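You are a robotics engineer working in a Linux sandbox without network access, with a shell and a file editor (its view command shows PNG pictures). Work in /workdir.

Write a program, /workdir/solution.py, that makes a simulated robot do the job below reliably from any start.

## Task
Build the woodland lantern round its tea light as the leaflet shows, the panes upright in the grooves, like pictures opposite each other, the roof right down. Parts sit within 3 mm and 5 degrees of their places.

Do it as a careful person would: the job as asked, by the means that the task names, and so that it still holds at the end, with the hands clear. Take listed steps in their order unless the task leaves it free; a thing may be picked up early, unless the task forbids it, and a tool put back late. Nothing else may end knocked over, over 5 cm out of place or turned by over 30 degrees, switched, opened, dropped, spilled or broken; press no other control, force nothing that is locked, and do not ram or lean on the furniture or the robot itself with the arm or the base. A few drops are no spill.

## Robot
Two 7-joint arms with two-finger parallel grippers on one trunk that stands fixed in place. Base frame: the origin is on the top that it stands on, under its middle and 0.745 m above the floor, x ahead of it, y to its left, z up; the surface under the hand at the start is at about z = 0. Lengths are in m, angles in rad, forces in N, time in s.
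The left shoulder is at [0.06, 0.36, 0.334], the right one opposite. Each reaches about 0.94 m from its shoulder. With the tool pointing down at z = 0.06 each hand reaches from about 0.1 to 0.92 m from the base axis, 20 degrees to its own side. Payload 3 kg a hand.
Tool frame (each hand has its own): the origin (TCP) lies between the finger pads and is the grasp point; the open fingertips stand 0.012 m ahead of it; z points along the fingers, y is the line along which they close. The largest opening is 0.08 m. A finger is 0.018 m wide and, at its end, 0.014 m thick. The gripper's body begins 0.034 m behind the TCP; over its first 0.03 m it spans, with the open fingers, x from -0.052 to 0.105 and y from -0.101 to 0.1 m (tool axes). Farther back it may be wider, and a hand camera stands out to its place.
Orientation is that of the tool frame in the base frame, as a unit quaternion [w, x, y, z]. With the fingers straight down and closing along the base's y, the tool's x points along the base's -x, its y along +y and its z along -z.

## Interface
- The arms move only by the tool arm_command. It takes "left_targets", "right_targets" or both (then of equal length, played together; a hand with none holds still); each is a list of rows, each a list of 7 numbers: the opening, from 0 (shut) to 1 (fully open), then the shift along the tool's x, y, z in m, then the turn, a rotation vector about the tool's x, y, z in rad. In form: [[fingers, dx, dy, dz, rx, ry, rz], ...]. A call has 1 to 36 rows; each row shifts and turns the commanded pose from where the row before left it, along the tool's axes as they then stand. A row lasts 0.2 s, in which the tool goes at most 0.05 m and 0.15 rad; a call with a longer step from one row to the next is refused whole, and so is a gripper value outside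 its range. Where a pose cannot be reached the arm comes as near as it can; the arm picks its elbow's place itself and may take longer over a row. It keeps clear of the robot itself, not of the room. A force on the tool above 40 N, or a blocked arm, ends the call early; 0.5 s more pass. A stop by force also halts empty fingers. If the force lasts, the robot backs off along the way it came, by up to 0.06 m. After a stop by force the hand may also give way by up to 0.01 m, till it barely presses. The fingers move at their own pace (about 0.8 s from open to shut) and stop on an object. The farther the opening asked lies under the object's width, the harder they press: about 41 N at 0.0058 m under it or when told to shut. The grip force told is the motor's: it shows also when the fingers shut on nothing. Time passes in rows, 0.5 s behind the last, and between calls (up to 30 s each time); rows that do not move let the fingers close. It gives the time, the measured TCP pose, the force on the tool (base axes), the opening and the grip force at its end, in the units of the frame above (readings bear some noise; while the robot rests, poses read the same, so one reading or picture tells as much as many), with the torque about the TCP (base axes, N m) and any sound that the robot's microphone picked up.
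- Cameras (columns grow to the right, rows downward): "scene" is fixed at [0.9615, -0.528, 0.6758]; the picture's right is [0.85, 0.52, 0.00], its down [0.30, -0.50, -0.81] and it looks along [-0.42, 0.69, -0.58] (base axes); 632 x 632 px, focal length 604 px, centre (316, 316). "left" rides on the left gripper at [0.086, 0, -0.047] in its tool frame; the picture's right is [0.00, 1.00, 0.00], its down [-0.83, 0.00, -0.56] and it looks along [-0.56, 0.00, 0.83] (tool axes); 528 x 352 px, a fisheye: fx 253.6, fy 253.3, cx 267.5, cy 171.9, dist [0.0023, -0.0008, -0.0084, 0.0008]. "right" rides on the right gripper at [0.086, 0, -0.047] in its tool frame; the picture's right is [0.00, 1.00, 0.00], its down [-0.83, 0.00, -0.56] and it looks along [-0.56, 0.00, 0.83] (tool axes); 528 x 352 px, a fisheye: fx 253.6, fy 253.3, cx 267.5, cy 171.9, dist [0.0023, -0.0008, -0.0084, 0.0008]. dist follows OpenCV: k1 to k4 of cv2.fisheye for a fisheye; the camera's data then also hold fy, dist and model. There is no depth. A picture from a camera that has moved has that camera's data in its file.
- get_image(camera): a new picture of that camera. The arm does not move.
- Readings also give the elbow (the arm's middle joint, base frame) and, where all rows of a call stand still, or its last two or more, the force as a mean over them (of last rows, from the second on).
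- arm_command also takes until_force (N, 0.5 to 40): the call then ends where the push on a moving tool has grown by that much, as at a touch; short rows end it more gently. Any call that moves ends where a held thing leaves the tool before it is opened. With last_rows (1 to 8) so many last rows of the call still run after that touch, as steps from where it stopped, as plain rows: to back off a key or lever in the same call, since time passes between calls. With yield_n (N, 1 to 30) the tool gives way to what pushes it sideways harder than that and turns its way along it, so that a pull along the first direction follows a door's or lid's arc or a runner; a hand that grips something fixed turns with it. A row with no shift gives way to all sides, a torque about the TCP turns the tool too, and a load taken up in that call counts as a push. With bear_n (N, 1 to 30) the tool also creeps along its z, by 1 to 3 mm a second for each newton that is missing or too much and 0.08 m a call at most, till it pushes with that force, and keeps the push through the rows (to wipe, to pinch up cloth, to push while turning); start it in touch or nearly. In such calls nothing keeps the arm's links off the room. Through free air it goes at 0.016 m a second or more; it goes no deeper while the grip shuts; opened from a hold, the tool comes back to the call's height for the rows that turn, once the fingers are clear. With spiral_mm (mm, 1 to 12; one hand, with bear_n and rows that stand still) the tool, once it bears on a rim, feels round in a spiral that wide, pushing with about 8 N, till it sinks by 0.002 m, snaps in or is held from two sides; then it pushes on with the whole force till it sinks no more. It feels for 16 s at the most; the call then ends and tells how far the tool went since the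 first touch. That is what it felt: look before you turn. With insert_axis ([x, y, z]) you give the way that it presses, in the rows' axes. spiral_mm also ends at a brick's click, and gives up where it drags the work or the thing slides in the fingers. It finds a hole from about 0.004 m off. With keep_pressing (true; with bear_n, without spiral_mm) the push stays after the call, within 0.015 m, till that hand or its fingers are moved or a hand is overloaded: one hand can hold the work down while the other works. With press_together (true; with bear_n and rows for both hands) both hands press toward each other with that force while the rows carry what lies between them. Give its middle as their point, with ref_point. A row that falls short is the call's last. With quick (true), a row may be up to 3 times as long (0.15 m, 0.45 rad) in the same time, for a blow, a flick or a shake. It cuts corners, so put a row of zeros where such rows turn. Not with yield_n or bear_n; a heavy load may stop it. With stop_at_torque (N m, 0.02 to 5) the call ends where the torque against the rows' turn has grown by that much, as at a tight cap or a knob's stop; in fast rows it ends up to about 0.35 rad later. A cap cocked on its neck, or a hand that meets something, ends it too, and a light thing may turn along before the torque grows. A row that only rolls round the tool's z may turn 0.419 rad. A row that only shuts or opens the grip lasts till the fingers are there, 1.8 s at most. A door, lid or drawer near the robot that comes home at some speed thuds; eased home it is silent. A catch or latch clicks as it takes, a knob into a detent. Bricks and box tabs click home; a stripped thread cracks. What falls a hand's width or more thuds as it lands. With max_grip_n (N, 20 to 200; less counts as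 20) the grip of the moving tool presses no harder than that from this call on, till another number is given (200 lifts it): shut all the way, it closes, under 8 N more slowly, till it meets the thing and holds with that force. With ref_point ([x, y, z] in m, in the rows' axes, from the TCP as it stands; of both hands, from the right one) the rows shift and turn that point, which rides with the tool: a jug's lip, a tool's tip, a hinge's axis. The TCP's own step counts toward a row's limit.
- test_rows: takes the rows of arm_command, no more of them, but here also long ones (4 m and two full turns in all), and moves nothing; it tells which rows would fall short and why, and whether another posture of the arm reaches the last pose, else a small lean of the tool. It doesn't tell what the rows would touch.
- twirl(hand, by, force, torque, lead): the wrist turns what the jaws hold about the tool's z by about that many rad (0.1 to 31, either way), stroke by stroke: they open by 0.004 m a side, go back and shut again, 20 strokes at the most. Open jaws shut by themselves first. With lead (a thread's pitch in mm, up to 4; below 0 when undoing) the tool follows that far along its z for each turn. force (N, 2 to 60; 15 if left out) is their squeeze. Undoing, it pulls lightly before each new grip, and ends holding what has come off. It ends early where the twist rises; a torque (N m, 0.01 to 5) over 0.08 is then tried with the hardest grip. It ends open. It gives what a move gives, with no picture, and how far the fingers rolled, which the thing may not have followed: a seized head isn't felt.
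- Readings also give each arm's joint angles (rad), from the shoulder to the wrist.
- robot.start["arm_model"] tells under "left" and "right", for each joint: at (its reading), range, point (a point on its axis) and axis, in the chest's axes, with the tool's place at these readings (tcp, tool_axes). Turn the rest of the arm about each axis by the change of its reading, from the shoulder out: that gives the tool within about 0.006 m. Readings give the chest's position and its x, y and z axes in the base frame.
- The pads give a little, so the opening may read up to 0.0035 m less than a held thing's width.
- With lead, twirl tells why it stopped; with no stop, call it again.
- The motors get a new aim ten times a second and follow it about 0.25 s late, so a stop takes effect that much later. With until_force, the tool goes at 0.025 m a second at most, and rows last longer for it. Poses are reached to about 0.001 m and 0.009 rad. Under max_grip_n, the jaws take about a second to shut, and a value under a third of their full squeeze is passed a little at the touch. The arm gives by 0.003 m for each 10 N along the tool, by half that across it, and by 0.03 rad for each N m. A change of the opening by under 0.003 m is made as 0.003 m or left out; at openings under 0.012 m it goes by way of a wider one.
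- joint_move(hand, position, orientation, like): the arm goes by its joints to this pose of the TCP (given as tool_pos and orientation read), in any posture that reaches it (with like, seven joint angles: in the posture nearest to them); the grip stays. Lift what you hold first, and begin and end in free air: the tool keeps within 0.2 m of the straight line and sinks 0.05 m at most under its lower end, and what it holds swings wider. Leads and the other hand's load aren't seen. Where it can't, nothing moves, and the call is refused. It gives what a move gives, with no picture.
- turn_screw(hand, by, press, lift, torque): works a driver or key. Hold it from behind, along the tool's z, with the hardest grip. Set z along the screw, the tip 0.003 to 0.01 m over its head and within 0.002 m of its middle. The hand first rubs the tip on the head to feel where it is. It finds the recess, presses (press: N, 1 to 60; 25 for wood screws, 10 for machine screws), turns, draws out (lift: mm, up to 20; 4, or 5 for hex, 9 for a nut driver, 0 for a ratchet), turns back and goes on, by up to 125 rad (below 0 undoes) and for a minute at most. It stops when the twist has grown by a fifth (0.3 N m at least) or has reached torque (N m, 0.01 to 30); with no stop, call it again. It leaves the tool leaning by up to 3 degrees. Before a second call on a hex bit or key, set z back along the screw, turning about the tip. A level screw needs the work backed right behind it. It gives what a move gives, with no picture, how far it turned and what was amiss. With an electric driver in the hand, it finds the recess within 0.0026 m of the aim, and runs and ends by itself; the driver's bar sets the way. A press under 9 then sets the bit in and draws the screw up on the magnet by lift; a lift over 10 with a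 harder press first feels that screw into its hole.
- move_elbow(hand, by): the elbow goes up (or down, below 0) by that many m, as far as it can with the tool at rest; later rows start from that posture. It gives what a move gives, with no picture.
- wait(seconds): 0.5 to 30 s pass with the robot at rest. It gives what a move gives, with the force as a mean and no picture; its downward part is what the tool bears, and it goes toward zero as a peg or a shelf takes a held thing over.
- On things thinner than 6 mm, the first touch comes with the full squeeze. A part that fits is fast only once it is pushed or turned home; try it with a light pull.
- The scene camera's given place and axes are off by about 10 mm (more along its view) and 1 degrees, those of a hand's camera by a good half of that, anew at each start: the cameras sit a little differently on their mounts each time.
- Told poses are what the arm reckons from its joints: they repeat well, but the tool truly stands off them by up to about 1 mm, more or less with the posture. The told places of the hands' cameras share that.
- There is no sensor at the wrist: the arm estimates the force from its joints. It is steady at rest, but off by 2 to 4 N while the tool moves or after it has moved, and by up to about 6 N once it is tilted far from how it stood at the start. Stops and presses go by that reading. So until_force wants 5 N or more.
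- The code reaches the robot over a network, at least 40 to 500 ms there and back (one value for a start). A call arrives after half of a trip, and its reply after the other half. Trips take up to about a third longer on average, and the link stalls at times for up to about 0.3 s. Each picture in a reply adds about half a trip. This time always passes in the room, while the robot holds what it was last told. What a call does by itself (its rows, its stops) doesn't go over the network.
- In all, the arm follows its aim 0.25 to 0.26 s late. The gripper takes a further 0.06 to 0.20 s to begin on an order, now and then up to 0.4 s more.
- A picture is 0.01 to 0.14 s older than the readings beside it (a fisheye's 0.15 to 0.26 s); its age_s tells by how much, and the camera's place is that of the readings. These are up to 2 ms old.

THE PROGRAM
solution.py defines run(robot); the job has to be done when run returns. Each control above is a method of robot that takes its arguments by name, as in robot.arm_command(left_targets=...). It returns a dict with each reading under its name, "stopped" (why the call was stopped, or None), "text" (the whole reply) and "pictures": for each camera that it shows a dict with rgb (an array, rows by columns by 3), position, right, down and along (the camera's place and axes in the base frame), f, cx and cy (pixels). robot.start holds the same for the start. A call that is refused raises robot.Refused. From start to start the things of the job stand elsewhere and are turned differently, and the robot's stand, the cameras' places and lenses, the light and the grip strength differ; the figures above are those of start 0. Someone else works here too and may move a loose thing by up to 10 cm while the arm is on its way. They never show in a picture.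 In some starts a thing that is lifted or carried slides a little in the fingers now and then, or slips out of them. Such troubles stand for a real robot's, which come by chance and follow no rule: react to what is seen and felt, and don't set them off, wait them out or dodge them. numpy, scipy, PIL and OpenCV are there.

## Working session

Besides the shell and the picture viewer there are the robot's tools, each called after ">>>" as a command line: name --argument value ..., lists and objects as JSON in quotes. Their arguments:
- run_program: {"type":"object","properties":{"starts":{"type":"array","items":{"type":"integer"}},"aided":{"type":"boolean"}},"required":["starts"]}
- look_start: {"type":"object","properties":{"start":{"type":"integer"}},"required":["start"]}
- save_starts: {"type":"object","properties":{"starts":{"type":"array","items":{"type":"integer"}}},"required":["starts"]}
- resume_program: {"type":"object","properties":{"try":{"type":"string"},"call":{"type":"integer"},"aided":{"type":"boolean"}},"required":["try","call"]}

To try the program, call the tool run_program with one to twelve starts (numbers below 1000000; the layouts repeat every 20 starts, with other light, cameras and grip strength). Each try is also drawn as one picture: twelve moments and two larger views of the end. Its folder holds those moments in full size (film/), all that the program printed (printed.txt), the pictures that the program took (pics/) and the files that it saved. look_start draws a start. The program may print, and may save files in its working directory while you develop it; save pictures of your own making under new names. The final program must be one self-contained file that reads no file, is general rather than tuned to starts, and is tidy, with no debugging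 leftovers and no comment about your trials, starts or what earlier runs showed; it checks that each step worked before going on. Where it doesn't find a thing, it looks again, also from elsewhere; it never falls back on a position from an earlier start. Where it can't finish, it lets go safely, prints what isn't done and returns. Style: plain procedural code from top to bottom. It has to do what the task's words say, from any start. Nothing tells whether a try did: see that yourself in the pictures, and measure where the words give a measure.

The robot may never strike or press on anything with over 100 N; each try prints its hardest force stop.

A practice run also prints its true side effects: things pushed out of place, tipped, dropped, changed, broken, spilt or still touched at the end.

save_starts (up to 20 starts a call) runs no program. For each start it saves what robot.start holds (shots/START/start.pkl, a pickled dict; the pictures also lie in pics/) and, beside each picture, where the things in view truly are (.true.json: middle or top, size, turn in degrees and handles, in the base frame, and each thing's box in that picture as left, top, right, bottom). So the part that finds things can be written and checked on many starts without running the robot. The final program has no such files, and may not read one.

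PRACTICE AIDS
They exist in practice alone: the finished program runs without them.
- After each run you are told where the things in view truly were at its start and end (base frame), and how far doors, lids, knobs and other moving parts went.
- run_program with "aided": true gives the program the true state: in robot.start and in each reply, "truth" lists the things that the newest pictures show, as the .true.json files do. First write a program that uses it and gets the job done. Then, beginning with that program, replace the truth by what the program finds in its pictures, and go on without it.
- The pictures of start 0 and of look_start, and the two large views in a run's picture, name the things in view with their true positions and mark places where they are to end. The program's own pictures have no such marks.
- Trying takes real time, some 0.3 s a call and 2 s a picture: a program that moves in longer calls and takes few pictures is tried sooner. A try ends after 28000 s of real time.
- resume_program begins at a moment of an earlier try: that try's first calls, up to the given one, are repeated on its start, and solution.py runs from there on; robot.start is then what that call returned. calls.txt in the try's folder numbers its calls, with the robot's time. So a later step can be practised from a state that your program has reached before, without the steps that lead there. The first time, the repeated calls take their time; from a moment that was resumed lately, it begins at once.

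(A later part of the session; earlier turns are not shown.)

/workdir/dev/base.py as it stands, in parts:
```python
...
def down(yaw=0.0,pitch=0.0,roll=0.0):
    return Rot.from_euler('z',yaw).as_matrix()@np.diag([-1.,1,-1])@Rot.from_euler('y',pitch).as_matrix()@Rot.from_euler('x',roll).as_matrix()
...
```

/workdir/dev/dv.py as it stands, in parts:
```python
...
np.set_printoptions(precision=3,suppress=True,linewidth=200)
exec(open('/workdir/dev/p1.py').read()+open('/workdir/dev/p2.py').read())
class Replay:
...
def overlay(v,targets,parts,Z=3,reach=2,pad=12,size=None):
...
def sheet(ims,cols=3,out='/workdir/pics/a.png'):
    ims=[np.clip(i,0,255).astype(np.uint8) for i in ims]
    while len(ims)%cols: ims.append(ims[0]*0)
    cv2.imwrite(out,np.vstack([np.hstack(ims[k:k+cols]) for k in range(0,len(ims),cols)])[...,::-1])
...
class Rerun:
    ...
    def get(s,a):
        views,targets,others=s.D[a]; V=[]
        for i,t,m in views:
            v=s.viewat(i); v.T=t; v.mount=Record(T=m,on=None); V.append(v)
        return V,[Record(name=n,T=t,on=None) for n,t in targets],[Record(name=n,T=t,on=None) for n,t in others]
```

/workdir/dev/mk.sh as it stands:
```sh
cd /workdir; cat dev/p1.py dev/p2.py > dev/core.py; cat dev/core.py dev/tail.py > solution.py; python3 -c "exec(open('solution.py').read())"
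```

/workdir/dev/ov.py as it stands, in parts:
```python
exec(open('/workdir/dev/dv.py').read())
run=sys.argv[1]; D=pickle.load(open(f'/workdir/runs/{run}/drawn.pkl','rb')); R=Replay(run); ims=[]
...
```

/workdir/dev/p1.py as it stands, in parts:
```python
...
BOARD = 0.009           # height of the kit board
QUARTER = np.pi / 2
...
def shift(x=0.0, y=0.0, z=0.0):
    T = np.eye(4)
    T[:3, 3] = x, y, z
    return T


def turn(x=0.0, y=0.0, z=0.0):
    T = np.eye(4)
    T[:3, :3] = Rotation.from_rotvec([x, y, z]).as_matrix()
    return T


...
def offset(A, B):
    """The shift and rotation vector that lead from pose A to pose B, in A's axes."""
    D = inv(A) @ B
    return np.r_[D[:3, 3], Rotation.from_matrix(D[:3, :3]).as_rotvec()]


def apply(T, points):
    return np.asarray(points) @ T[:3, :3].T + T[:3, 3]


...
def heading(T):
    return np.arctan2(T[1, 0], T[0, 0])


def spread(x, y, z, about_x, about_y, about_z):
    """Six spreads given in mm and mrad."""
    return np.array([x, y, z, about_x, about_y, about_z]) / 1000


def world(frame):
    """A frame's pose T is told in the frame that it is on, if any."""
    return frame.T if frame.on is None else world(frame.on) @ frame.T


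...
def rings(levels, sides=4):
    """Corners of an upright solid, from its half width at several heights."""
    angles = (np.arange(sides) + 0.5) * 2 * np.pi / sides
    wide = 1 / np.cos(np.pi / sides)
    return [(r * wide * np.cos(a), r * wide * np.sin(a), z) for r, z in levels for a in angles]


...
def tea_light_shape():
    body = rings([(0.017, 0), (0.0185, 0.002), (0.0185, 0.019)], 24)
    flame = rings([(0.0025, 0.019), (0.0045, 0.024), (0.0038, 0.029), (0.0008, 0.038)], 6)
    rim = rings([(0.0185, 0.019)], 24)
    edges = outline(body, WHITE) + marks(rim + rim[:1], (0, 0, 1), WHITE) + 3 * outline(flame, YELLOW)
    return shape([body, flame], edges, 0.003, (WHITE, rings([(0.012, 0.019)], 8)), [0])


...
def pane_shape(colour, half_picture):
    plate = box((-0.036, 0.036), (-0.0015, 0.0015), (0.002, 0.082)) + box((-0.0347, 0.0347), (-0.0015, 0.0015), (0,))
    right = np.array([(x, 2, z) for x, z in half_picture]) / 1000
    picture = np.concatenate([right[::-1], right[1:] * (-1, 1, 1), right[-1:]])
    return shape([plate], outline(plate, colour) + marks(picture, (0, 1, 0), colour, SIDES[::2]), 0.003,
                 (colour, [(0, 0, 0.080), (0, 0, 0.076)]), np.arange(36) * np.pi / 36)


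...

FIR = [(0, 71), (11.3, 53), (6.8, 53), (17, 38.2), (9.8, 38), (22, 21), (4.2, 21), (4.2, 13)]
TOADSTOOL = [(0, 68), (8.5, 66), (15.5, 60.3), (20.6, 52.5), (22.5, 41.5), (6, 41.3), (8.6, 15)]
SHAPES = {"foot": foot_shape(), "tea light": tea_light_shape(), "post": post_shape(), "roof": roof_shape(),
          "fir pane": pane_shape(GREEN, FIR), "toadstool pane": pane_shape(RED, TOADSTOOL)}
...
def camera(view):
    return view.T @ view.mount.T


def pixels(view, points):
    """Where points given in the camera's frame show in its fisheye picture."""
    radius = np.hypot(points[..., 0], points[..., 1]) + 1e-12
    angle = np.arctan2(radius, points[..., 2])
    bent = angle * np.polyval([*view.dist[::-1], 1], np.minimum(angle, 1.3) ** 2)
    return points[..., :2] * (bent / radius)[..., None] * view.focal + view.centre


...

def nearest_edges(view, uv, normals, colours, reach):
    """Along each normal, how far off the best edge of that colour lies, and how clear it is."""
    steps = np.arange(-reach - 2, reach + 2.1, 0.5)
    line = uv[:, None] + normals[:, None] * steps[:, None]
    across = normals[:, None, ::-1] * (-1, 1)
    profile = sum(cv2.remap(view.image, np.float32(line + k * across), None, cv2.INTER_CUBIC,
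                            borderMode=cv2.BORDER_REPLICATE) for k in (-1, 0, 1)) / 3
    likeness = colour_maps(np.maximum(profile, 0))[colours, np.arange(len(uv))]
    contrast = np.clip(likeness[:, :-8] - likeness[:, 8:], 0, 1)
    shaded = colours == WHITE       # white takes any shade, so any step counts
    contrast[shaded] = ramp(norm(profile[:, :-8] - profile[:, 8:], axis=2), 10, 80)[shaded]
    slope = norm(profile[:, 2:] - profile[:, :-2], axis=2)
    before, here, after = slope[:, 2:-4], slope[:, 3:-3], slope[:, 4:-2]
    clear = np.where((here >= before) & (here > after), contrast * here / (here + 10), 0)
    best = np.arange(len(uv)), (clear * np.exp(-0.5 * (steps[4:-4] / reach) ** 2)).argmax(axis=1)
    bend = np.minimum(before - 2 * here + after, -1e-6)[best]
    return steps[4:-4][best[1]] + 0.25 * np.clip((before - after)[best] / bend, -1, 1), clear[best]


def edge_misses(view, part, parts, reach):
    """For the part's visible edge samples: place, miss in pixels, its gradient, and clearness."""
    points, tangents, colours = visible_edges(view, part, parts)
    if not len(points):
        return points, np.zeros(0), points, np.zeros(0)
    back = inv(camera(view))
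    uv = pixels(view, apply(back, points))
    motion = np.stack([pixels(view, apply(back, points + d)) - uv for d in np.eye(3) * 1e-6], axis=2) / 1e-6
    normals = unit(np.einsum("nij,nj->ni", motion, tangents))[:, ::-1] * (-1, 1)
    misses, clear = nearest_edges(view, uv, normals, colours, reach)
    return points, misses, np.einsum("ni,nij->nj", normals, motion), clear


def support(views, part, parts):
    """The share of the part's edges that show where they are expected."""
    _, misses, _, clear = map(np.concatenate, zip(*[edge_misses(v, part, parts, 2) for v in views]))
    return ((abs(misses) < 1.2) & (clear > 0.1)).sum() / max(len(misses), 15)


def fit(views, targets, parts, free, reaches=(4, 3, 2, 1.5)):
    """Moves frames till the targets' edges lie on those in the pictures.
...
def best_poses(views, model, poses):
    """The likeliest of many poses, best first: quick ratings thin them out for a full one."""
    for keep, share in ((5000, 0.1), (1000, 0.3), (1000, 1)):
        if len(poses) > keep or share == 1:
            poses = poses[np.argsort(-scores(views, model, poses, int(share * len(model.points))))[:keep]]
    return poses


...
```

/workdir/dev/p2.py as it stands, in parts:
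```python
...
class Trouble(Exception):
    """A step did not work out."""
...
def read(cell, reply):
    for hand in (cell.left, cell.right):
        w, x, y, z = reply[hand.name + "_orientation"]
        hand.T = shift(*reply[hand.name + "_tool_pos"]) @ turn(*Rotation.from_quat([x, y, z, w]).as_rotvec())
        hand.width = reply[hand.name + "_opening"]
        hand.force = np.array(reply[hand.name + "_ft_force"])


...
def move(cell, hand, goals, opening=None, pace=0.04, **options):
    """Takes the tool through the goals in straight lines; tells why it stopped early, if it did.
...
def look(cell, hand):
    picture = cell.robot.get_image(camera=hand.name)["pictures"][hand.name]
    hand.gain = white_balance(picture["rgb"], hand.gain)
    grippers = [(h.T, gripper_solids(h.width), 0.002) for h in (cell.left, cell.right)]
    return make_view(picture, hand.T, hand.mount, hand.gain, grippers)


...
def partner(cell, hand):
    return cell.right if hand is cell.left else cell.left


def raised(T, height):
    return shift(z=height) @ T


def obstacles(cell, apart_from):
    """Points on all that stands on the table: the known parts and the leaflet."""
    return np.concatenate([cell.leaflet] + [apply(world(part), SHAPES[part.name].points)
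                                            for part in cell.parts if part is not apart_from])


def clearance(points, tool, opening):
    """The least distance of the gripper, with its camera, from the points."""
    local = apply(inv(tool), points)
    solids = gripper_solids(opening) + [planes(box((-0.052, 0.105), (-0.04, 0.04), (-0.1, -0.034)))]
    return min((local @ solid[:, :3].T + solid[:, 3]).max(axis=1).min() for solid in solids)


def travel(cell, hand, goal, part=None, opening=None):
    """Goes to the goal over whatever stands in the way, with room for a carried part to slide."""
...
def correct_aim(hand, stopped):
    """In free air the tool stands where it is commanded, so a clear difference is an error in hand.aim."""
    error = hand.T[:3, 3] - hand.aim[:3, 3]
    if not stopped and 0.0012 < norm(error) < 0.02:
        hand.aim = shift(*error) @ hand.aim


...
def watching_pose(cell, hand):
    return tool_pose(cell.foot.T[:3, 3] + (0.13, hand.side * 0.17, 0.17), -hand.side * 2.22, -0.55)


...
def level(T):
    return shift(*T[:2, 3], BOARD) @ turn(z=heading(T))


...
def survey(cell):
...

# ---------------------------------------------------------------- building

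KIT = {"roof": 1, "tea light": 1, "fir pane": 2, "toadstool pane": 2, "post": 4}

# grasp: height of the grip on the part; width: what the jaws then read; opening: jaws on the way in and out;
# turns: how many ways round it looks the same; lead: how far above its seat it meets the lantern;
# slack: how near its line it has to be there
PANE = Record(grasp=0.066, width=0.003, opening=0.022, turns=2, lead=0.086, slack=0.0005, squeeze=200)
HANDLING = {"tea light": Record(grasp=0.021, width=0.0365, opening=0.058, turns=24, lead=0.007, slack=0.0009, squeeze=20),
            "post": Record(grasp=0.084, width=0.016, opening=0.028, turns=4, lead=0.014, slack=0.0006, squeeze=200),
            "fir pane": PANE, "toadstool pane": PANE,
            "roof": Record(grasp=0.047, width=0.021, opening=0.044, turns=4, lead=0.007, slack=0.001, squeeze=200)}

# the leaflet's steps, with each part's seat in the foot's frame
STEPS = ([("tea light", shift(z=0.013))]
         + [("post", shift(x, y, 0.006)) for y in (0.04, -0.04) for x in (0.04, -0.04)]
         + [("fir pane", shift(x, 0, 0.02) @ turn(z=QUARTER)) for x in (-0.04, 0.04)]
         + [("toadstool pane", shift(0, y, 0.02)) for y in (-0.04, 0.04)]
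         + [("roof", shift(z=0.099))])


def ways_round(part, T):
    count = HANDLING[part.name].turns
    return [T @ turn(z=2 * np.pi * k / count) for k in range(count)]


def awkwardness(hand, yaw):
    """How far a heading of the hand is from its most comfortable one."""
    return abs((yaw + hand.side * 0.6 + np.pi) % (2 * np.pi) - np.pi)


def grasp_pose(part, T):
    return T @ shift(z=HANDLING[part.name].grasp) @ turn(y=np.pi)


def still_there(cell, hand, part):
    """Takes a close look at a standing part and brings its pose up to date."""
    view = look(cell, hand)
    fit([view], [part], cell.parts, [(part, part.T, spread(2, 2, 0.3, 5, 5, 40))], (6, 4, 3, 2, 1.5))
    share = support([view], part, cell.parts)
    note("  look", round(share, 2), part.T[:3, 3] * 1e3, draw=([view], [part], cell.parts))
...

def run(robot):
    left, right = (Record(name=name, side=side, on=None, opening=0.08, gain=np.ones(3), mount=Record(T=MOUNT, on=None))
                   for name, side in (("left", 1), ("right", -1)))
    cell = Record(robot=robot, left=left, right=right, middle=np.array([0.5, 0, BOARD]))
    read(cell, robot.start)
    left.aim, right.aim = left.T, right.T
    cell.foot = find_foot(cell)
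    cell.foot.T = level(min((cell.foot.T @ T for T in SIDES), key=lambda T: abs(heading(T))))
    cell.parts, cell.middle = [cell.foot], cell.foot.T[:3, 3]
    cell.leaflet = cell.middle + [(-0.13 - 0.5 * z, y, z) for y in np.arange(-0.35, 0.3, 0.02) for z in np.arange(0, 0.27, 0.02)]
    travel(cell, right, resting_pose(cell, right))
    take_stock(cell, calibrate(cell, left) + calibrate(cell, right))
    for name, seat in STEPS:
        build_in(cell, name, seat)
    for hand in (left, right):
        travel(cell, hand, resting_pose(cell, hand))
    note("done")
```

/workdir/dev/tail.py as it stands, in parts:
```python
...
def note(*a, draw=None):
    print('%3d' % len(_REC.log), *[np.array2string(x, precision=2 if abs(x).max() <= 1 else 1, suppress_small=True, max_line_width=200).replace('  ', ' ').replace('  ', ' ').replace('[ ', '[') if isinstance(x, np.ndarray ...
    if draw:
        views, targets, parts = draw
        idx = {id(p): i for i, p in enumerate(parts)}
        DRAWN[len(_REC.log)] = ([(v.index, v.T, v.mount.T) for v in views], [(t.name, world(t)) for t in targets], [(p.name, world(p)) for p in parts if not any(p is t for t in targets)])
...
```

View /workdir/pics/a.png

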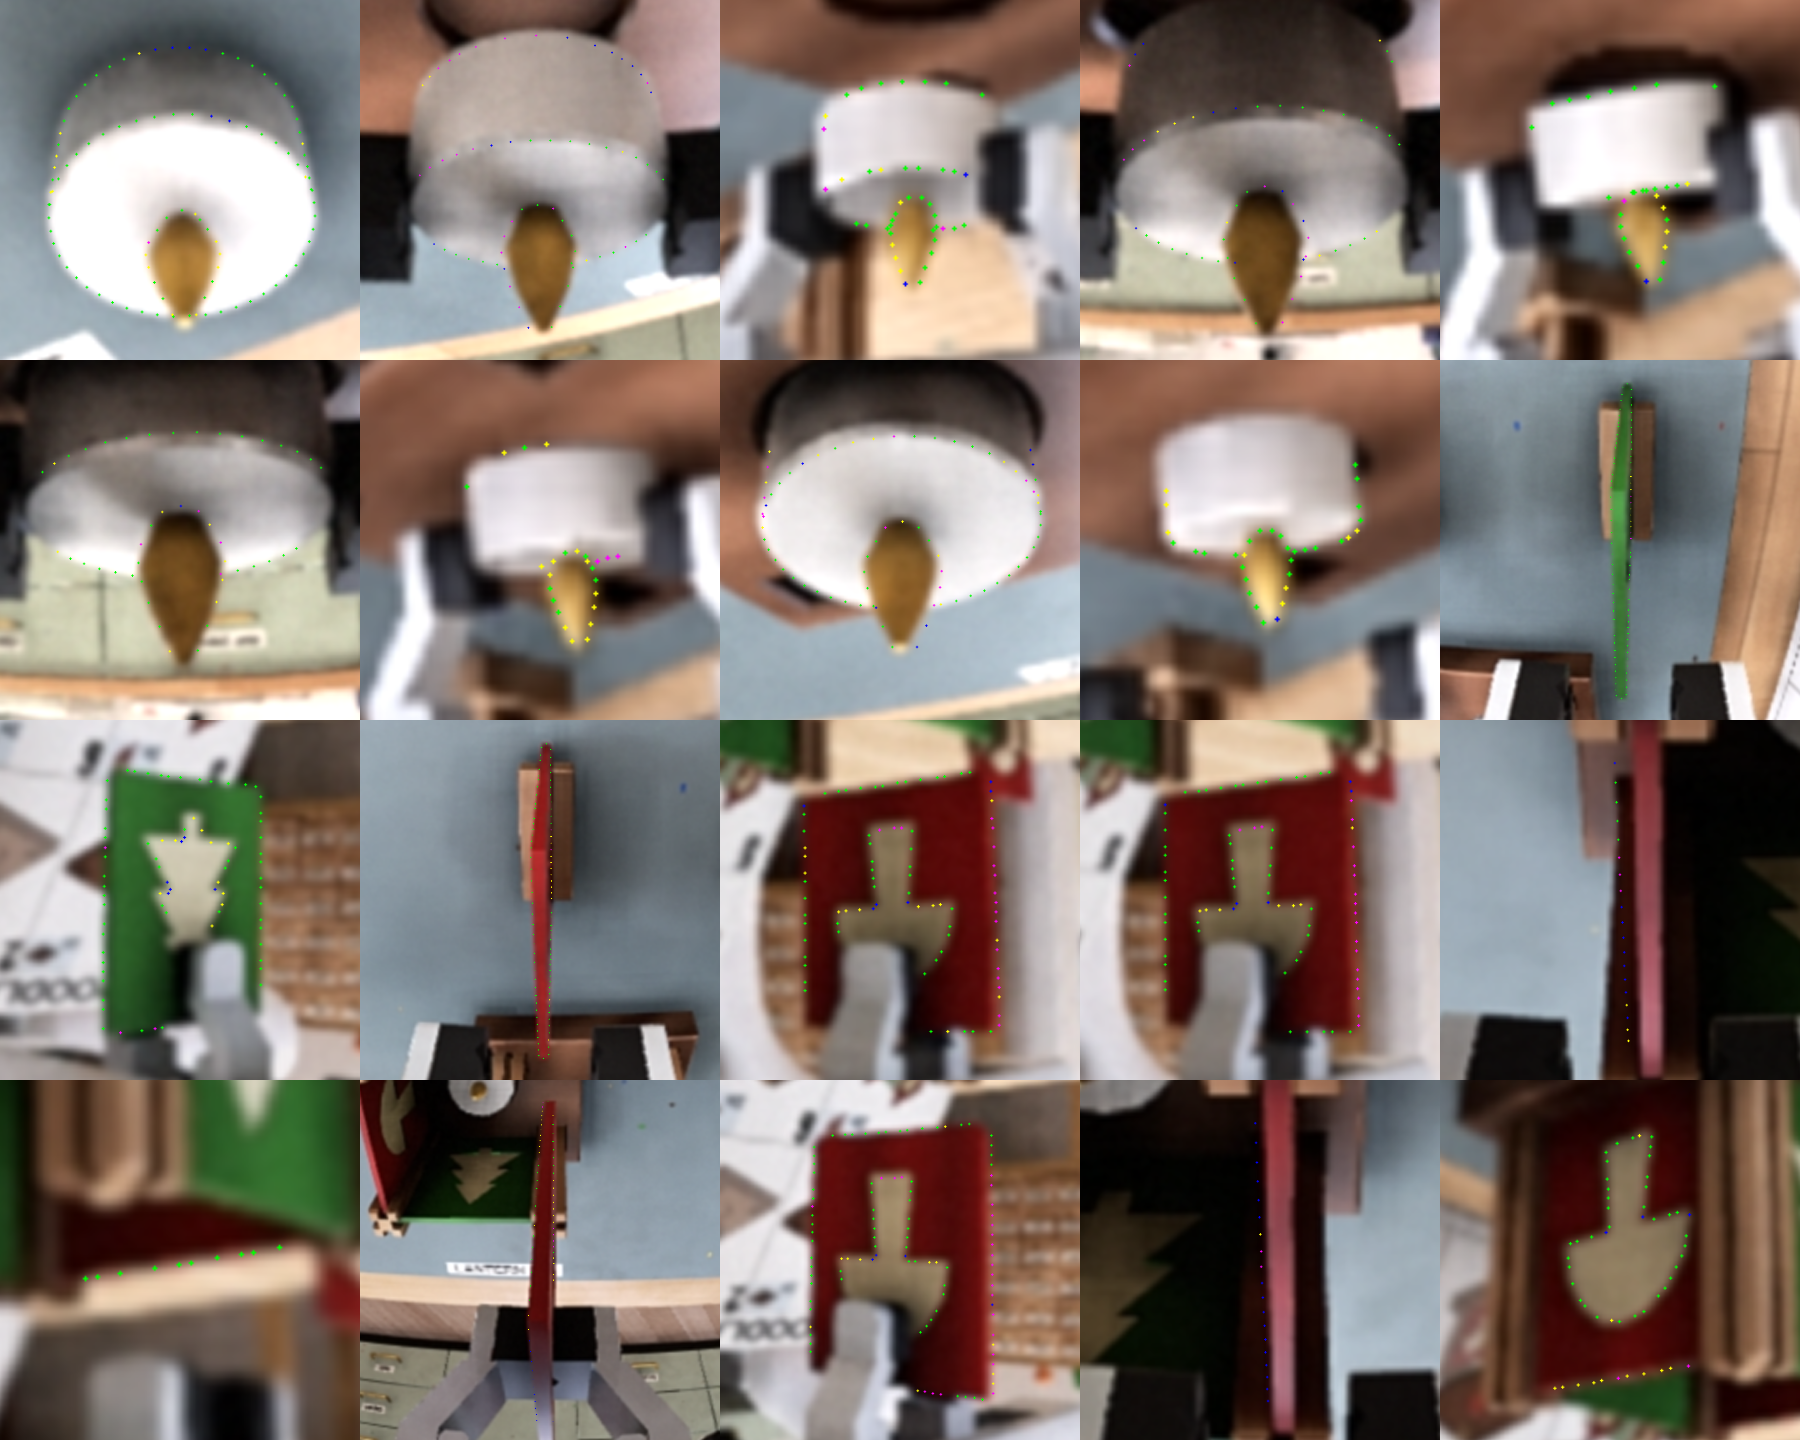

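```bash
cd /workdir && cat > dev/t5.py <<'E'
exec(open('/workdir/dev/dv.py').read())
import copy
X=Rerun('010_start6'); ims=[]
full=dict(SHAPES)
def sub(m,k):
    m=copy.copy(m)
    for a in 'points tangents front back colours'.split(): setattr(m,a,getattr(m,a)[k])
    return m
for a in [209,212,215,234,237,246,265,268,271,274,277,305,308]:
    V,T,O=X.get(a); part=T[1]; T0=part.T; out=[]
    tr=min([t for t in V[1].truth if 'pane' in t['name']],key=lambda t:norm(np.array(t['centre'])-apply(T0,(0,0,.041))))
    for mode in range(3):
        m=full[part.name]; k=m.back.any(axis=1)
        SHAPES[part.name]=[sub(m,k),sub(m,~k),m][mode]; part.T=T0
        fit(V,[part],T+O,[(part,T0,spread(2,.3,3,3,40,3))],(4,3,2,1.5))
        out.append(offset(T0,part.T)[[0,2,4]]*1e3)
    print(a,part.name[:3],*out,'bottom z %.1f true %.1f foot z %.1f'%(part.T[2,3]*1e3,tr['centre'][2]*1e3-41,T[0].T[2,3]*1e3), (apply(part.T,(0,0,.041))-T[0].T[:3,3])[:2]*1e3, (np.array(tr['centre'][:2])-(.54,.1))*1e3)
    if a in (237,268): ims.append(overlay(V[1],[part],T+O,Z=8,size=(700,700)))
sheet(ims,2)
E
python3 dev/t5.py
```

```text
209 fir [-0.003 -0.028  0.062] [ 0.913 -1.096 11.392] [ 0.196 -0.136 -1.596] bottom z 145.4 true 144.0 foot z 9.4 [-38.88   0.55] [-38.   0.]
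212 fir [-0.071 -0.001  1.413] [ 1.138 -1.23  10.365] [ 0.358 -0.097 -2.466] bottom z 117.8 true 117.0 foot z 9.7 [-39.344   1.367] [-39.   1.]
215 fir [-0.044  0.001  0.34 ] [ 1.183 -1.498 10.111] [ 0.143 -0.027 -1.725] bottom z 119.3 true 118.0 foot z 9.6 [-39.487   0.706] [-39.   0.]
234 fir [ 0.012  0.025 -0.174] [ 1.507 -1.177  8.359] [ 0.28  -0.019 -2.67 ] bottom z 143.1 true 143.0 foot z 9.5 [39.728  1.276] [41.  1.]
237 fir [ 0.005 -0.003  0.055] [ 1.42  -1.195  3.734] [ 0.218 -0.085 -3.29 ] bottom z 119.1 true 118.0 foot z 9.5 [40.482  1.333] [41.  1.]
246 fir [ 0.013  0.01  -0.131] [ 1.536 -1.047  5.44 ] [ 0.611 -0.123 -7.977] bottom z 119.8 true 119.0 foot z 9.6 [39.684  1.469] [40.  0.]
265 toa [-1.094  0.018  6.166] [ 0.915 -1.127  7.828] [ 0.652 -0.059 10.577] bottom z 143.5 true 142.0 foot z 9.4 [  0.238 -39.567] [ -1. -39.]
268 toa [-0.063  0.03   2.832] [ 1.015 -1.052  6.859] [ 0.901 -0.065 -3.179] bottom z 119.9 true 119.0 foot z 9.6 [  0.726 -39.309] [  0. -39.]
271 toa [-0.079 -0.012  1.036] [ 0.665 -1.213  1.391] [ 0.303 -0.058 -0.421] bottom z 118.7 true 118.0 foot z 9.4 [  2.049 -39.73 ] [  1. -40.]
274 toa [ 0.003 -0.032  0.47 ] [ 0.015 -1.221  0.288] [-0.077 -0.056  1.17 ] bottom z 119.6 true 119.0 foot z 9.7 [  1.568 -40.015] [  0. -40.]
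277 toa [-0.067 -0.024 -0.361] [ 1.422 -0.956 16.833] [ 1.411 -0.016  6.09 ] bottom z 119.9 true 119.0 foot z 9.7 [ -0.15  -39.684] [ -1. -39.]
305 toa [-0.012 -0.012 -0.397] [ 0.441 -0.9    7.613] [ 0.138 -0.04   8.259] bottom z 145.8 true 145.0 foot z 9.7 [ 1.061 41.719] [-1. 42.]
308 toa [-0.042  0.053  2.33 ] [ 0.392 -0.768  3.639] [ 0.263 -0.099 -1.06 ] bottom z 119.1 true 119.0 foot z 9.8 [ 0.052 39.92 ] [-1. 40.]
```

View /workdir/pics/a.png

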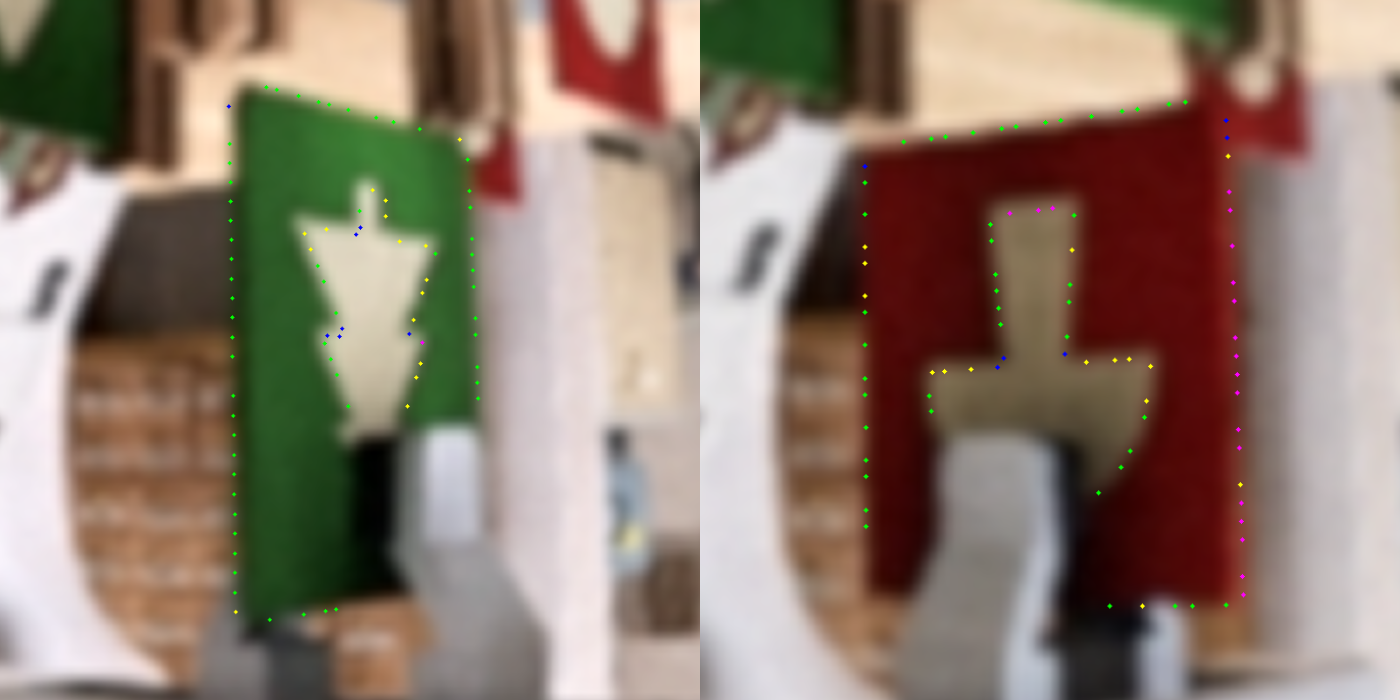

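```bash
cd /workdir && cat > dev/t5.py <<'E'
exec(open('/workdir/dev/dv.py').read())
import copy
src=open('/workdir/dev/p1.py').read()
i=src.index('def nearest_edges'); j=src.index('def edge_misses'); ne=src[i:j]
X=Rerun('010_start6')
for g in (1,1.5,2.2):
    exec(ne.replace("slope = norm(profile[:, 2:] - profile[:, :-2], axis=2)",f"lin = 150*(np.maximum(profile,0)/150)**{g}/{g}\n    slope = norm(lin[:, 2:] - lin[:, :-2], axis=2)"))
    res={}
    for a in [114,136,158,177,209,212,215,234,237,246,265,268,271,274,277,305,308,328]:
        V,T,O=X.get(a)
        for part in T[:2]:
            for k,v in enumerate(V):
                full=SHAPES[part.name]
                for mode in (0,1):
                    m=copy.copy(full); kk=full.back.any(axis=1)^bool(mode)
                    for at in 'points tangents front back colours'.split(): setattr(m,at,getattr(m,at)[kk])
                    SHAPES[part.name]=m
                    if kk.any():
                        P,mi,gr,c=edge_misses(v,part,T+O,2)
                        ok=c>.15
                        if ok.sum()>8: res.setdefault((part.name,['own','watch'][k],['outline','marks'][mode]),[]).extend(mi[ok])
                SHAPES[part.name]=full
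    print('gamma',g)
    for k in sorted(res): r=np.array(res[k]); print('  ',k,len(r),'med %.2f mad %.2f'%(np.median(r),np.median(abs(r-np.median(r)))))
E
python3 dev/t5.py
```

```text
gamma 1
   ('fir pane', 'own', 'outline') 359 med -0.08 mad 0.24
   ('fir pane', 'watch', 'marks') 133 med -0.50 mad 0.71
   ('fir pane', 'watch', 'outline') 301 med -0.03 mad 0.15
   ('foot', 'own', 'marks') 138 med 0.03 mad 0.45
   ('foot', 'own', 'outline') 1420 med 0.02 mad 0.23
   ('foot', 'watch', 'marks') 100 med -0.04 mad 0.42
   ('foot', 'watch', 'outline') 1179 med -0.13 mad 0.17
   ('post', 'own', 'marks') 292 med 0.28 mad 0.25
   ('post', 'own', 'outline') 210 med -0.01 mad 0.13
   ('post', 'watch', 'marks') 262 med -0.17 mad 0.17
   ('post', 'watch', 'outline') 135 med -0.10 mad 0.20
   ('roof', 'own', 'outline') 91 med 0.00 mad 0.15
   ('roof', 'watch', 'outline') 85 med -0.31 mad 0.36
   ('toadstool pane', 'own', 'outline') 359 med -0.03 mad 0.29
   ('toadstool pane', 'watch', 'marks') 205 med -0.59 mad 0.46
   ('toadstool pane', 'watch', 'outline') 381 med -0.18 mad 0.31
gamma 1.5
   ('fir pane', 'own', 'outline') 358 med -0.03 mad 0.28
   ('fir pane', 'watch', 'marks') 131 med -0.29 mad 0.75
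   ('fir pane', 'watch', 'outline') 291 med 0.16 mad 0.16
   ('foot', 'own', 'marks') 138 med -0.53 mad 0.41
   ('foot', 'own', 'outline') 1407 med 0.10 mad 0.22
   ('foot', 'watch', 'marks') 99 med -0.19 mad 0.45
   ('foot', 'watch', 'outline') 1177 med 0.10 mad 0.18
   ('post', 'own', 'marks') 291 med -0.16 mad 0.23
   ('post', 'own', 'outline') 211 med 0.14 mad 0.13
   ('post', 'watch', 'marks') 268 med -0.35 mad 0.14
   ('post', 'watch', 'outline') 135 med -0.08 mad 0.20
   ('roof', 'own', 'outline') 89 med 0.16 mad 0.14
   ('roof', 'watch', 'outline') 84 med -0.14 mad 0.38
   ('toadstool pane', 'own', 'outline') 358 med 0.04 mad 0.25
   ('toadstool pane', 'watch', 'marks') 204 med -0.32 mad 0.45
   ('toadstool pane', 'watch', 'outline') 373 med 0.08 mad 0.34
gamma 2.2
   ('fir pane', 'own', 'outline') 351 med 0.02 mad 0.37
   ('fir pane', 'watch', 'marks') 130 med -0.07 mad 0.77
   ('fir pane', 'watch', 'outline') 271 med 0.37 mad 0.18
   ('foot', 'own', 'marks') 138 med -0.91 mad 0.37
   ('foot', 'own', 'outline') 1384 med 0.21 mad 0.24
   ('foot', 'watch', 'marks') 100 med -0.40 mad 0.41
   ('foot', 'watch', 'outline') 1166 med 0.36 mad 0.22
   ('post', 'own', 'marks') 291 med -0.47 mad 0.23
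   ('post', 'own', 'outline') 208 med 0.31 mad 0.15
   ('post', 'watch', 'marks') 270 med -0.49 mad 0.13
   ('post', 'watch', 'outline') 136 med -0.06 mad 0.24
   ('roof', 'own', 'outline') 84 med 0.36 mad 0.18
   ('roof', 'watch', 'outline') 84 med -0.09 mad 0.39
   ('toadstool pane', 'own', 'outline') 351 med 0.12 mad 0.34
   ('toadstool pane', 'watch', 'marks') 201 med -0.14 mad 0.45
   ('toadstool pane', 'watch', 'outline') 351 med 0.33 mad 0.36
```

```bash
cd /workdir && cat > dev/t5.py <<'E'
exec(open('/workdir/dev/dv.py').read())
import copy
X=Rerun('010_start6'); acc={}
for a in [209,212,215,234,237,246,265,268,271,274,277,305,308]:
    V,T,O=X.get(a); part=T[1]; v=V[1]
    m=copy.copy(SHAPES[part.name]); full=SHAPES[part.name]; kk=m.back.any(axis=1)
    for at in 'points tangents front back colours'.split(): setattr(m,at,getattr(m,at)[kk])
    SHAPES[part.name]=m; fit(V,[part],T+O,[(part,part.T,spread(2,.3,3,3,40,3))],(4,3,2,1.5)); SHAPES[part.name]=full
    eye=apply(inv(part.T),camera(v)[:3,3]); s=np.sign(eye[1])
    g=np.mgrid[0.09:-0.008:-0.00015,-0.045:0.045:0.00015]
    P=np.stack([g[1],0*g[0]+s*0.002,g[0]],-1)
    uv=pixels(v,apply(inv(camera(v))@part.T,P)).astype(np.float32)
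    im=cv2.remap(v.image,uv,None,cv2.INTER_CUBIC)
    acc.setdefault((part.name,a//20 if 'fir' in part.name else a>290),[]).append(im)
ims=[]
for k,l in acc.items():
    im=np.clip(np.mean(l,0)*1.3,0,255).astype(np.uint8).copy(); H=FIR if 'fir' in k[0] else TOADSTOOL
    px=lambda x,z:(int(round((x+45)/.15)),int(round((90-z)/.15)))
    for sg in(1,-1): cv2.polylines(im,[np.array([px(sg*x,z) for x,z in H]+[px(0,H[-1][1])])],False,(0,0,255),1)
    cv2.rectangle(im,px(-36,0),px(36,82),(0,0,255),1); ims.append(im)
sheet([ims[0],ims[1],ims[-2],ims[-1]],2)
E
python3 dev/t5.py
```

```text
(no output)
```

View /workdir/pics/a.png

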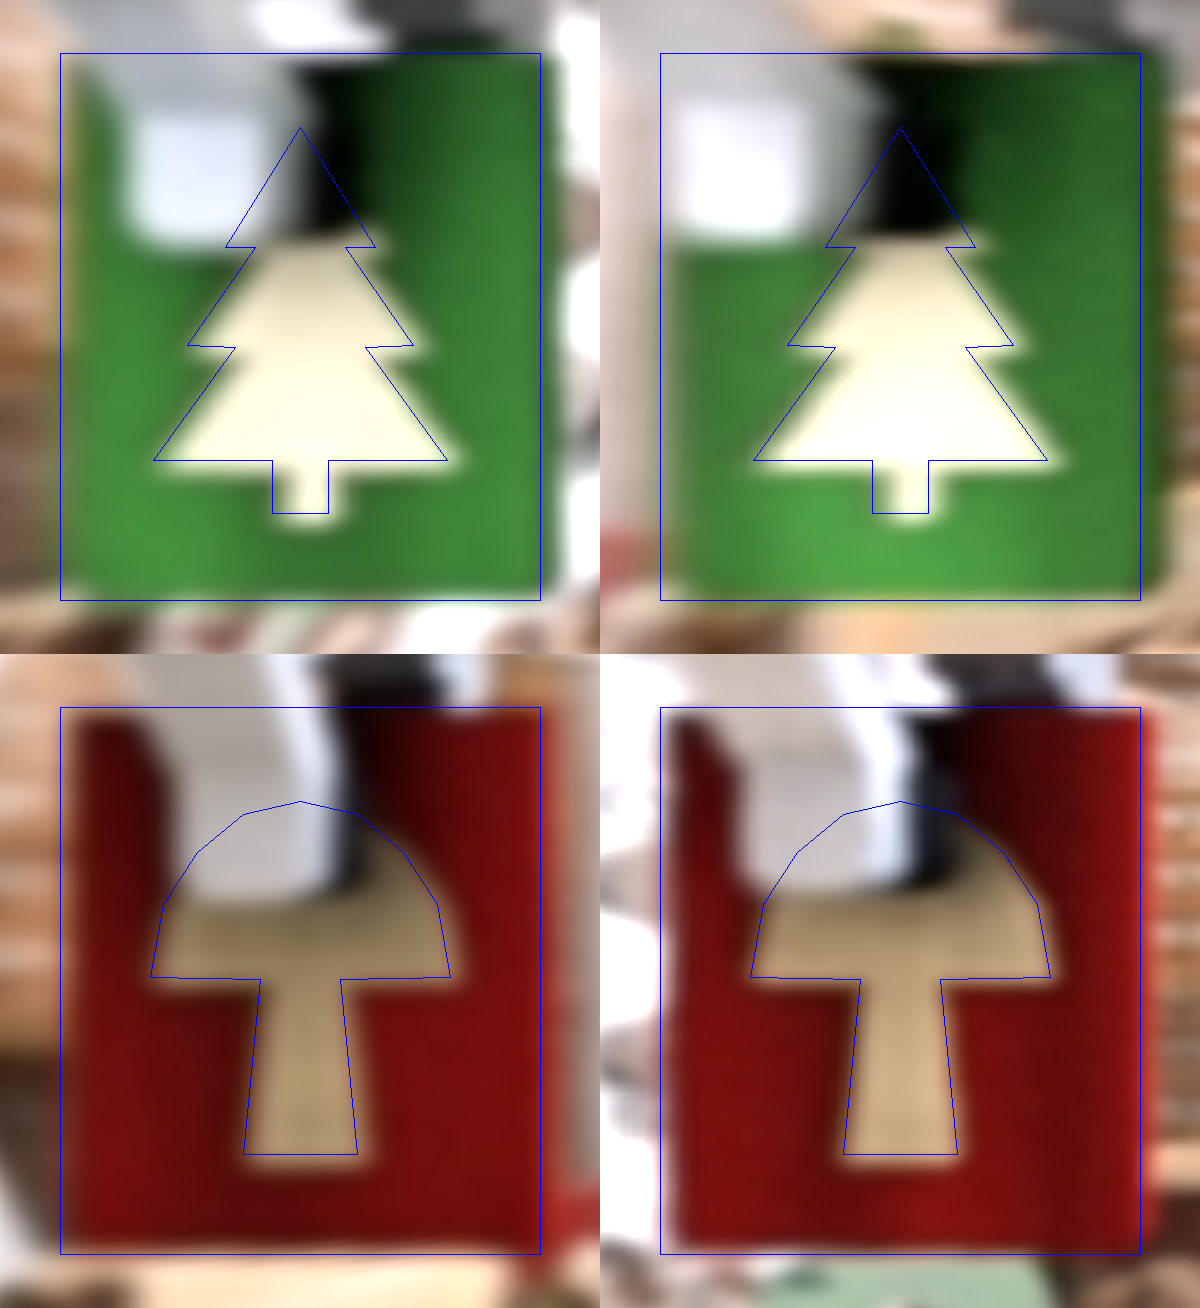

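```bash
cd /workdir && python3 - <<'E'
s=open('dev/p1.py').read()
s=s.replace("right = np.array([(x, 2, z) for x, z in half_picture]) / 1000","right = np.array([(x, 1.5, z) for x, z in half_picture]) / 1000")
s=s.replace('''FIR = [(0, 71), (11.3, 53), (6.8, 53), (17, 38.2), (9.8, 38), (22, 21), (4.2, 21), (4.2, 13)]
TOADSTOOL = [(0, 68), (8.5, 66), (15.5, 60.3), (20.6, 52.5), (22.5, 41.5), (6, 41.3), (8.6, 15)]''','''FIR = [(0, 70), (12, 52), (7, 52), (17.5, 37), (10, 37), (22.5, 19.7), (4.4, 19.7), (4.4, 11.5)]    # half pictures, mm
TOADSTOOL = [(0, 67), (8.8, 65), (16, 59.2), (21, 51.2), (23, 40.2), (6.3, 40.2), (9, 13.5)]''')
s=s.replace("body = rings([(0.017, 0), (0.0185, 0.002), (0.0185, 0.019)], 24)","body = rings([(0.0165, 0), (0.0185, 0.0025), (0.0185, 0.019)], 24)")
open('dev/p1.py','w').write(s)

s=open('dev/p2.py').read()
i=s.index('# ---------------------------------------------------------------- building')
s=s[:i]+'''# ---------------------------------------------------------------- building

KIT = {"roof": 1, "tea light": 1, "fir pane": 2, "toadstool pane": 2, "post": 4}
FINGERTIP = 0.012

# grasp: height of the grip on the part; width: what the jaws then read; opening: jaws on the way in and out;
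# top: height of the face to press on; straddle: jaws for that; turns: how many ways round it looks the same;
# lead: how far above its seat it meets the lantern; slack: how near its line it has to be there
PANE = Record(grasp=0.066, width=0.003, squeeze=200, opening=0.022, top=0.082, straddle=0,
              turns=2, lead=0.086, slack=0.0006)
HANDLING = {"tea light": Record(grasp=0.021, width=0.0365, squeeze=20, opening=0.058, top=0.019, straddle=0.018,
                                turns=24, lead=0.007, slack=0.0008),
            "post": Record(grasp=0.084, width=0.016, squeeze=200, opening=0.028, top=0.1, straddle=0,
                           turns=4, lead=0.014, slack=0.0006),
            "roof": Record(grasp=0.047, width=0.021, squeeze=200, opening=0.044, top=0.054, straddle=0,
                           turns=4, lead=0.007, slack=0.001),
            "fir pane": PANE, "toadstool pane": PANE}

# the leaflet's steps, with each part's seat in the foot's frame
STEPS = ([("tea light", shift(z=0.013))]
         + [("post", shift(x, y, 0.006)) for y in (0.04, -0.04) for x in (0.04, -0.04)]
         + [("fir pane", shift(x, 0, 0.02) @ turn(z=QUARTER)) for x in (-0.04, 0.04)]
         + [("toadstool pane", shift(0, y, 0.02)) for y in (-0.04, 0.04)]
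         + [("roof", shift(z=0.099))])


def ways_round(part, T):
    count = HANDLING[part.name].turns
    return [T @ turn(z=2 * np.pi * k / count) for k in range(count)]


def awkwardness(hand, yaw):
    """How far a heading of the hand is from its most comfortable one."""
    return abs((yaw + hand.side * 0.6 + np.pi) % (2 * np.pi) - np.pi)


def grasp_pose(part, T):
    return T @ shift(z=HANDLING[part.name].grasp) @ turn(y=np.pi)


def still_there(cell, hand, part):
    """Takes a close look at a standing part and brings its pose up to date."""
    view = look(cell, hand)
    fit([view], [part], cell.parts, [(part, part.T, spread(2, 2, 0.3, 5, 5, 40))], (6, 4, 3, 2, 1.5))
    share = support([view], part, cell.parts)
    note("  look", round(share, 2), part.T[:3, 3] * 1e3, draw=([view], [part], cell.parts))
    return share > 0.45


def holds(hand, part):
    return part.on is hand and hand.width > HANDLING[part.name].width - 0.0025


def check_hold(hand, part):
    if not holds(hand, part):
        raise Trouble("it slipped from the fingers")


def pick(cell, hand, part):
    how = HANDLING[part.name]
    others = obstacles(cell, part)
    part.T = max((T for T in ways_round(part, level(part.T)) if awkwardness(hand, heading(T)) < 1.7),
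                 key=lambda T: min(clearance(others, grasp_pose(part, T), how.opening), 0.008)
                 - 0.002 * awkwardness(hand, heading(T)))
    travel(cell, hand, raised(grasp_pose(part, part.T), 0.05), opening=how.opening)
    if not still_there(cell, hand, part):
        raise Trouble("it is not where it was seen")
    grasp = grasp_pose(part, level(part.T))
    move(cell, hand, [raised(grasp, 0.035)])
    if move(cell, hand, [grasp], until_force=10):
        raise Trouble("the fingers met something on the way down")
    move(cell, hand, [hand.aim], 0, max_grip_n=how.squeeze)
    note("  grip", hand.width, offset(grasp, hand.T) * 1e3)
    if abs(hand.width - how.width) > 0.002:
        raise Trouble("the grip missed it")
    x, _, z = (inv(hand.T) @ part.T)[:3, 3]
    part.T, part.on = shift(x, 0, z) @ turn(y=np.pi), hand
    move(cell, hand, [raised(hand.aim, 0.02)], pace=0.01)
    check_hold(hand, part)


def gauge(cell, hand, part, may_slide=False):
    """Measures the foot, its posts and the part with both cameras, in the working arm's reckoning."""
    foot, watcher = cell.foot, partner(cell, hand)
    own, side = views = [look(cell, hand), look(cell, watcher)]
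    posts = [post for post in cell.parts if post.name == "post" and post.on is foot and post is not part]
    free = [(foot, level(foot.T), spread(3, 3, 0.7, 2, 2, 20)), (side, side.told, spread(1.5, 1.5, 1.5, 3, 3, 3))]
    free += [(post, post.seat, spread(0.4, 0.4, 0.2, 15, 15, 20)) for post in posts]
    fit(views, [foot] + posts, cell.parts, free, (5, 4, 3))
    if support(views, foot, cell.parts) < 0.5:
        note("  foot lost", draw=(views, [foot, part] + posts, cell.parts))
        raise Trouble("the foot is not where it was")
    loose = spread(2, 0.7, 3, 6, 40, 6) if part.on is hand else spread(2, 2, 3, 30, 30, 30)
    fit(views, [part], cell.parts, [(part, part.T, loose)], (5, 4, 3, 2))
    if may_slide:
        follow_slide(cell, views, part, loose)
    fit(views, [foot, part] + posts, cell.parts, free + [(part, part.T, loose)], (2, 1.5, 1.5))
    shares = [support([view], p, cell.parts) for p in (foot, part) for view in views]
    note("  gauge", np.round(shares, 2), "seat", offset(foot.T @ part.seat, world(part)) * 1e3,
         *(["hand", offset(inv(grasp_pose(part, np.eye(4))), part.T) * 1e3] if part.on is hand else []),
         draw=(views, [foot, part] + posts, cell.parts))
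    return np.mean([support([view], part, cell.parts) for view in views])


def follow_slide(cell, views, part, loose):
    """Tries whether the pictures fit clearly better if the part has slid or swivelled between the fingers."""
    upright = inv(grasp_pose(part, np.eye(4)))
    swivels = [turn(y=angle) @ upright for angle in np.arange(-0.6, 0.61, 0.025)]
    slides = [shift(x, 0, z) for x in np.arange(-0.008, 0.009, 0.002) for z in np.arange(-0.012, 0.034, 0.002)]
    poses = (np.array(slides)[:, None] @ np.array(swivels)).reshape(-1, 4, 4)
    tracked, before = part.T, [support([view], part, cell.parts) for view in views]
    if min(before) > 0.7:
        return
    part.T = inv(part.on.T) @ best_poses(views, SHAPES[part.name], part.on.T @ poses)[0]
    fit(views, [part], cell.parts, [(part, part.T, loose)], (4, 3, 2))
    after = [support([view], part, cell.parts) for view in views]
    note("  slide?", np.round(before, 2), np.round(after, 2), offset(tracked, part.T) * 1e3)
    if np.mean(after) < max(np.mean(before) + 0.1, 0.55):
        part.T = tracked


def mouth(cell, part):
    """Where the part has to be when it meets the lantern; panes and roof go by the posts' tops."""
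    T = raised(level(cell.foot.T) @ part.seat, HANDLING[part.name].lead + cell.foot.T[2, 3] - BOARD)
    tops = [apply(inv(T) @ world(post), (0, 0, 0.1)) for post in cell.parts
            if post.name == "post" and post.on is cell.foot and part.seat[2, 3] > 0.015]
    tops = np.array([top[:2] for top in tops if norm(top[:2]) < 0.07])
    if len(tops):
        square = np.round(tops / 0.04) * 0.04
        twist = (square[:, 0] * tops[:, 1] - square[:, 1] * tops[:, 0]).sum() / (square ** 2).sum()
        T = T @ shift(*tops.mean(axis=0)) @ turn(z=twist)
    return T


def entry(cell, part):
    """How far the part's lower corners are off their line, and how far the last of them is in."""
    corners = SHAPES[part.name].corners
    corners = corners[corners[:, 2] == 0]
    errors = apply(inv(mouth(cell, part)) @ world(part), corners) - corners
    sideways = abs(errors.mean(axis=0))[:2] if part.name == "tea light" else abs(errors[:, :2]).max(axis=0)
    if part.name.endswith("pane"):
        sideways[0] /= 2        # its cut corners guide it along its width
    return sideways.max(), -errors[:, 2].max()


def gauge_held(cell, hand, part):
    check_hold(hand, part)
    if gauge(cell, hand, part, may_slide=True) < 0.45:
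        raise Trouble("it is not seen in the hand")


def line_up(cell, hand, part):
    """Brings the part just over its mouth, looking and correcting till it is on its line.

    The arm sticks in tiny moves, so each correction comes down anew from above.
    """
    for attempt in range(5):
        goal = raised(mouth(cell, part), 0.004) @ inv(part.T)
        if attempt:
            goal = goal @ inv(hand.T) @ hand.aim
        move(cell, hand, [raised(goal, 0.008), raised(goal, 0.008), goal], until_force=8)
        gauge_held(cell, hand, part)
        note("  line", np.array(entry(cell, part)) * 1e3)
        if entry(cell, part)[0] < HANDLING[part.name].slack:
            return


def height_over_seat(cell, part):
    return offset(cell.foot.T @ part.seat, world(part))[2]


def lower(cell, hand, depth, force):
    """Lowers the tool by depth at most, ending where it bears on something with that force."""
    stopped = move(cell, hand, [raised(hand.aim, -depth)], pace=0.004, until_force=max(5, force - max(0, hand.force[2])))
    note("  lower", round(depth * 1e3, 1), bool(stopped), hand.force, hand.T[:3, 3] * 1e3)
    return stopped


def enter(cell, hand, part):
    """Tries the first few millimetres, and tells whether the part really went in."""
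    lower(cell, hand, height_over_seat(cell, part) - HANDLING[part.name].lead + 0.007, 8)
    gauge_held(cell, hand, part)
    sideways, depth = entry(cell, part)
    note("  enter", sideways * 1e3, depth * 1e3)
    return depth > 0.003 and sideways < 0.003


def set_in(cell, hand, part, seat):
    how = HANDLING[part.name]
    part.seat = min(ways_round(part, seat), key=lambda T: awkwardness(hand, heading(cell.foot.T @ T)))
    travel(cell, hand, raised(mouth(cell, part), 0.028) @ inv(part.T), part)
    for _ in range(5):
        gauge_held(cell, hand, part)
        line_up(cell, hand, part)
        if enter(cell, hand, part):
            break
        move(cell, hand, [raised(hand.aim, 0.014)], pace=0.01)
    else:
        raise Trouble("it does not go in")
    for force in (8, 12, 16, 20):
        lower(cell, hand, height_over_seat(cell, part) + 0.002, force)
        if height_over_seat(cell, part) < 0.002:
            break
    part.T, part.on = part.seat, cell.foot
    move(cell, hand, [hand.aim], min(how.opening, how.width + 0.014))
    correct_aim(hand, move(cell, hand, [raised(hand.aim, 0.04)], pace=0.02))


def press_home(cell, hand, part):
    """Presses on the part with the fingertips; where they come to rest shows whether it is right down."""
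    how = HANDLING[part.name]
    touch = cell.foot.T @ part.seat @ shift(z=how.top + FINGERTIP) @ turn(y=np.pi)
    move(cell, hand, [hand.aim], how.straddle)
    move(cell, hand, [raised(touch, 0.022)])
    for force in (7, 14, 20):
        met = lower(cell, hand, hand.aim[2, 3] - touch[2, 3] + 0.007, force) or hand.force[2] > 6
        proud = hand.T[2, 3] - touch[2, 3]
        if proud < 0.0015:
            break
    note("  press", met and True, round(proud * 1e3, 1))
    correct_aim(hand, move(cell, hand, [raised(touch, 0.04)], pace=0.02))
    if not met or abs(proud) > 0.002:
        raise Trouble("it is not right down")


def check_seated(cell, hand, part):
    """Looks at the part from across the lantern."""
    aside = -1.25 * part.seat[:3, 3] if part.name.endswith("pane") else part.seat[:3, 3]
    goal = hand.aim.copy()
    goal[:2, 3] = apply(cell.foot.T, aside)[:2]
    travel(cell, hand, raised(goal, 0.01), opening=0.06)
    share = gauge(cell, hand, part)
    error = offset(part.seat, part.T)
    if share < 0.4 or norm(error[:3]) > 0.003 or norm(error[3:5]) > 0.07:
        note("NOT SEATED")


def build_in(cell, name, seat):
    for attempt in range(3):
        spare = [part for part in cell.parts if part.name == name and part.on is None]
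        if not spare:
            survey(cell)
            continue
        part = min(spare, key=lambda part: norm(part.T[:2, 3] - cell.foot.T[:2, 3]))
        hand = cell.left if part.T[1, 3] > cell.foot.T[1, 3] else cell.right
        note(name, hand.name)
        watcher = partner(cell, hand)
        if norm(offset(watcher.aim, watching_pose(cell, watcher))) > 0.02:
            travel(cell, watcher, watching_pose(cell, watcher), opening=0.08)
        try:
            pick(cell, hand, part)
            set_in(cell, hand, part, seat)
            press_home(cell, hand, part)
            check_seated(cell, hand, part)
            return
        except Trouble as trouble:
            note("TROUBLE", trouble)
            if holds(hand, part):
                raise
            move(cell, hand, [hand.aim], HANDLING[name].opening)
            move(cell, hand, [raised(hand.aim, 0.06)])
            survey(cell)
    raise Trouble(f"the {name} could not be picked up")


'''+s[s.index('def run(robot):'):]
open('dev/p2.py','w').write(s)
E
sh dev/mk.sh
```

```text
(no output)
```

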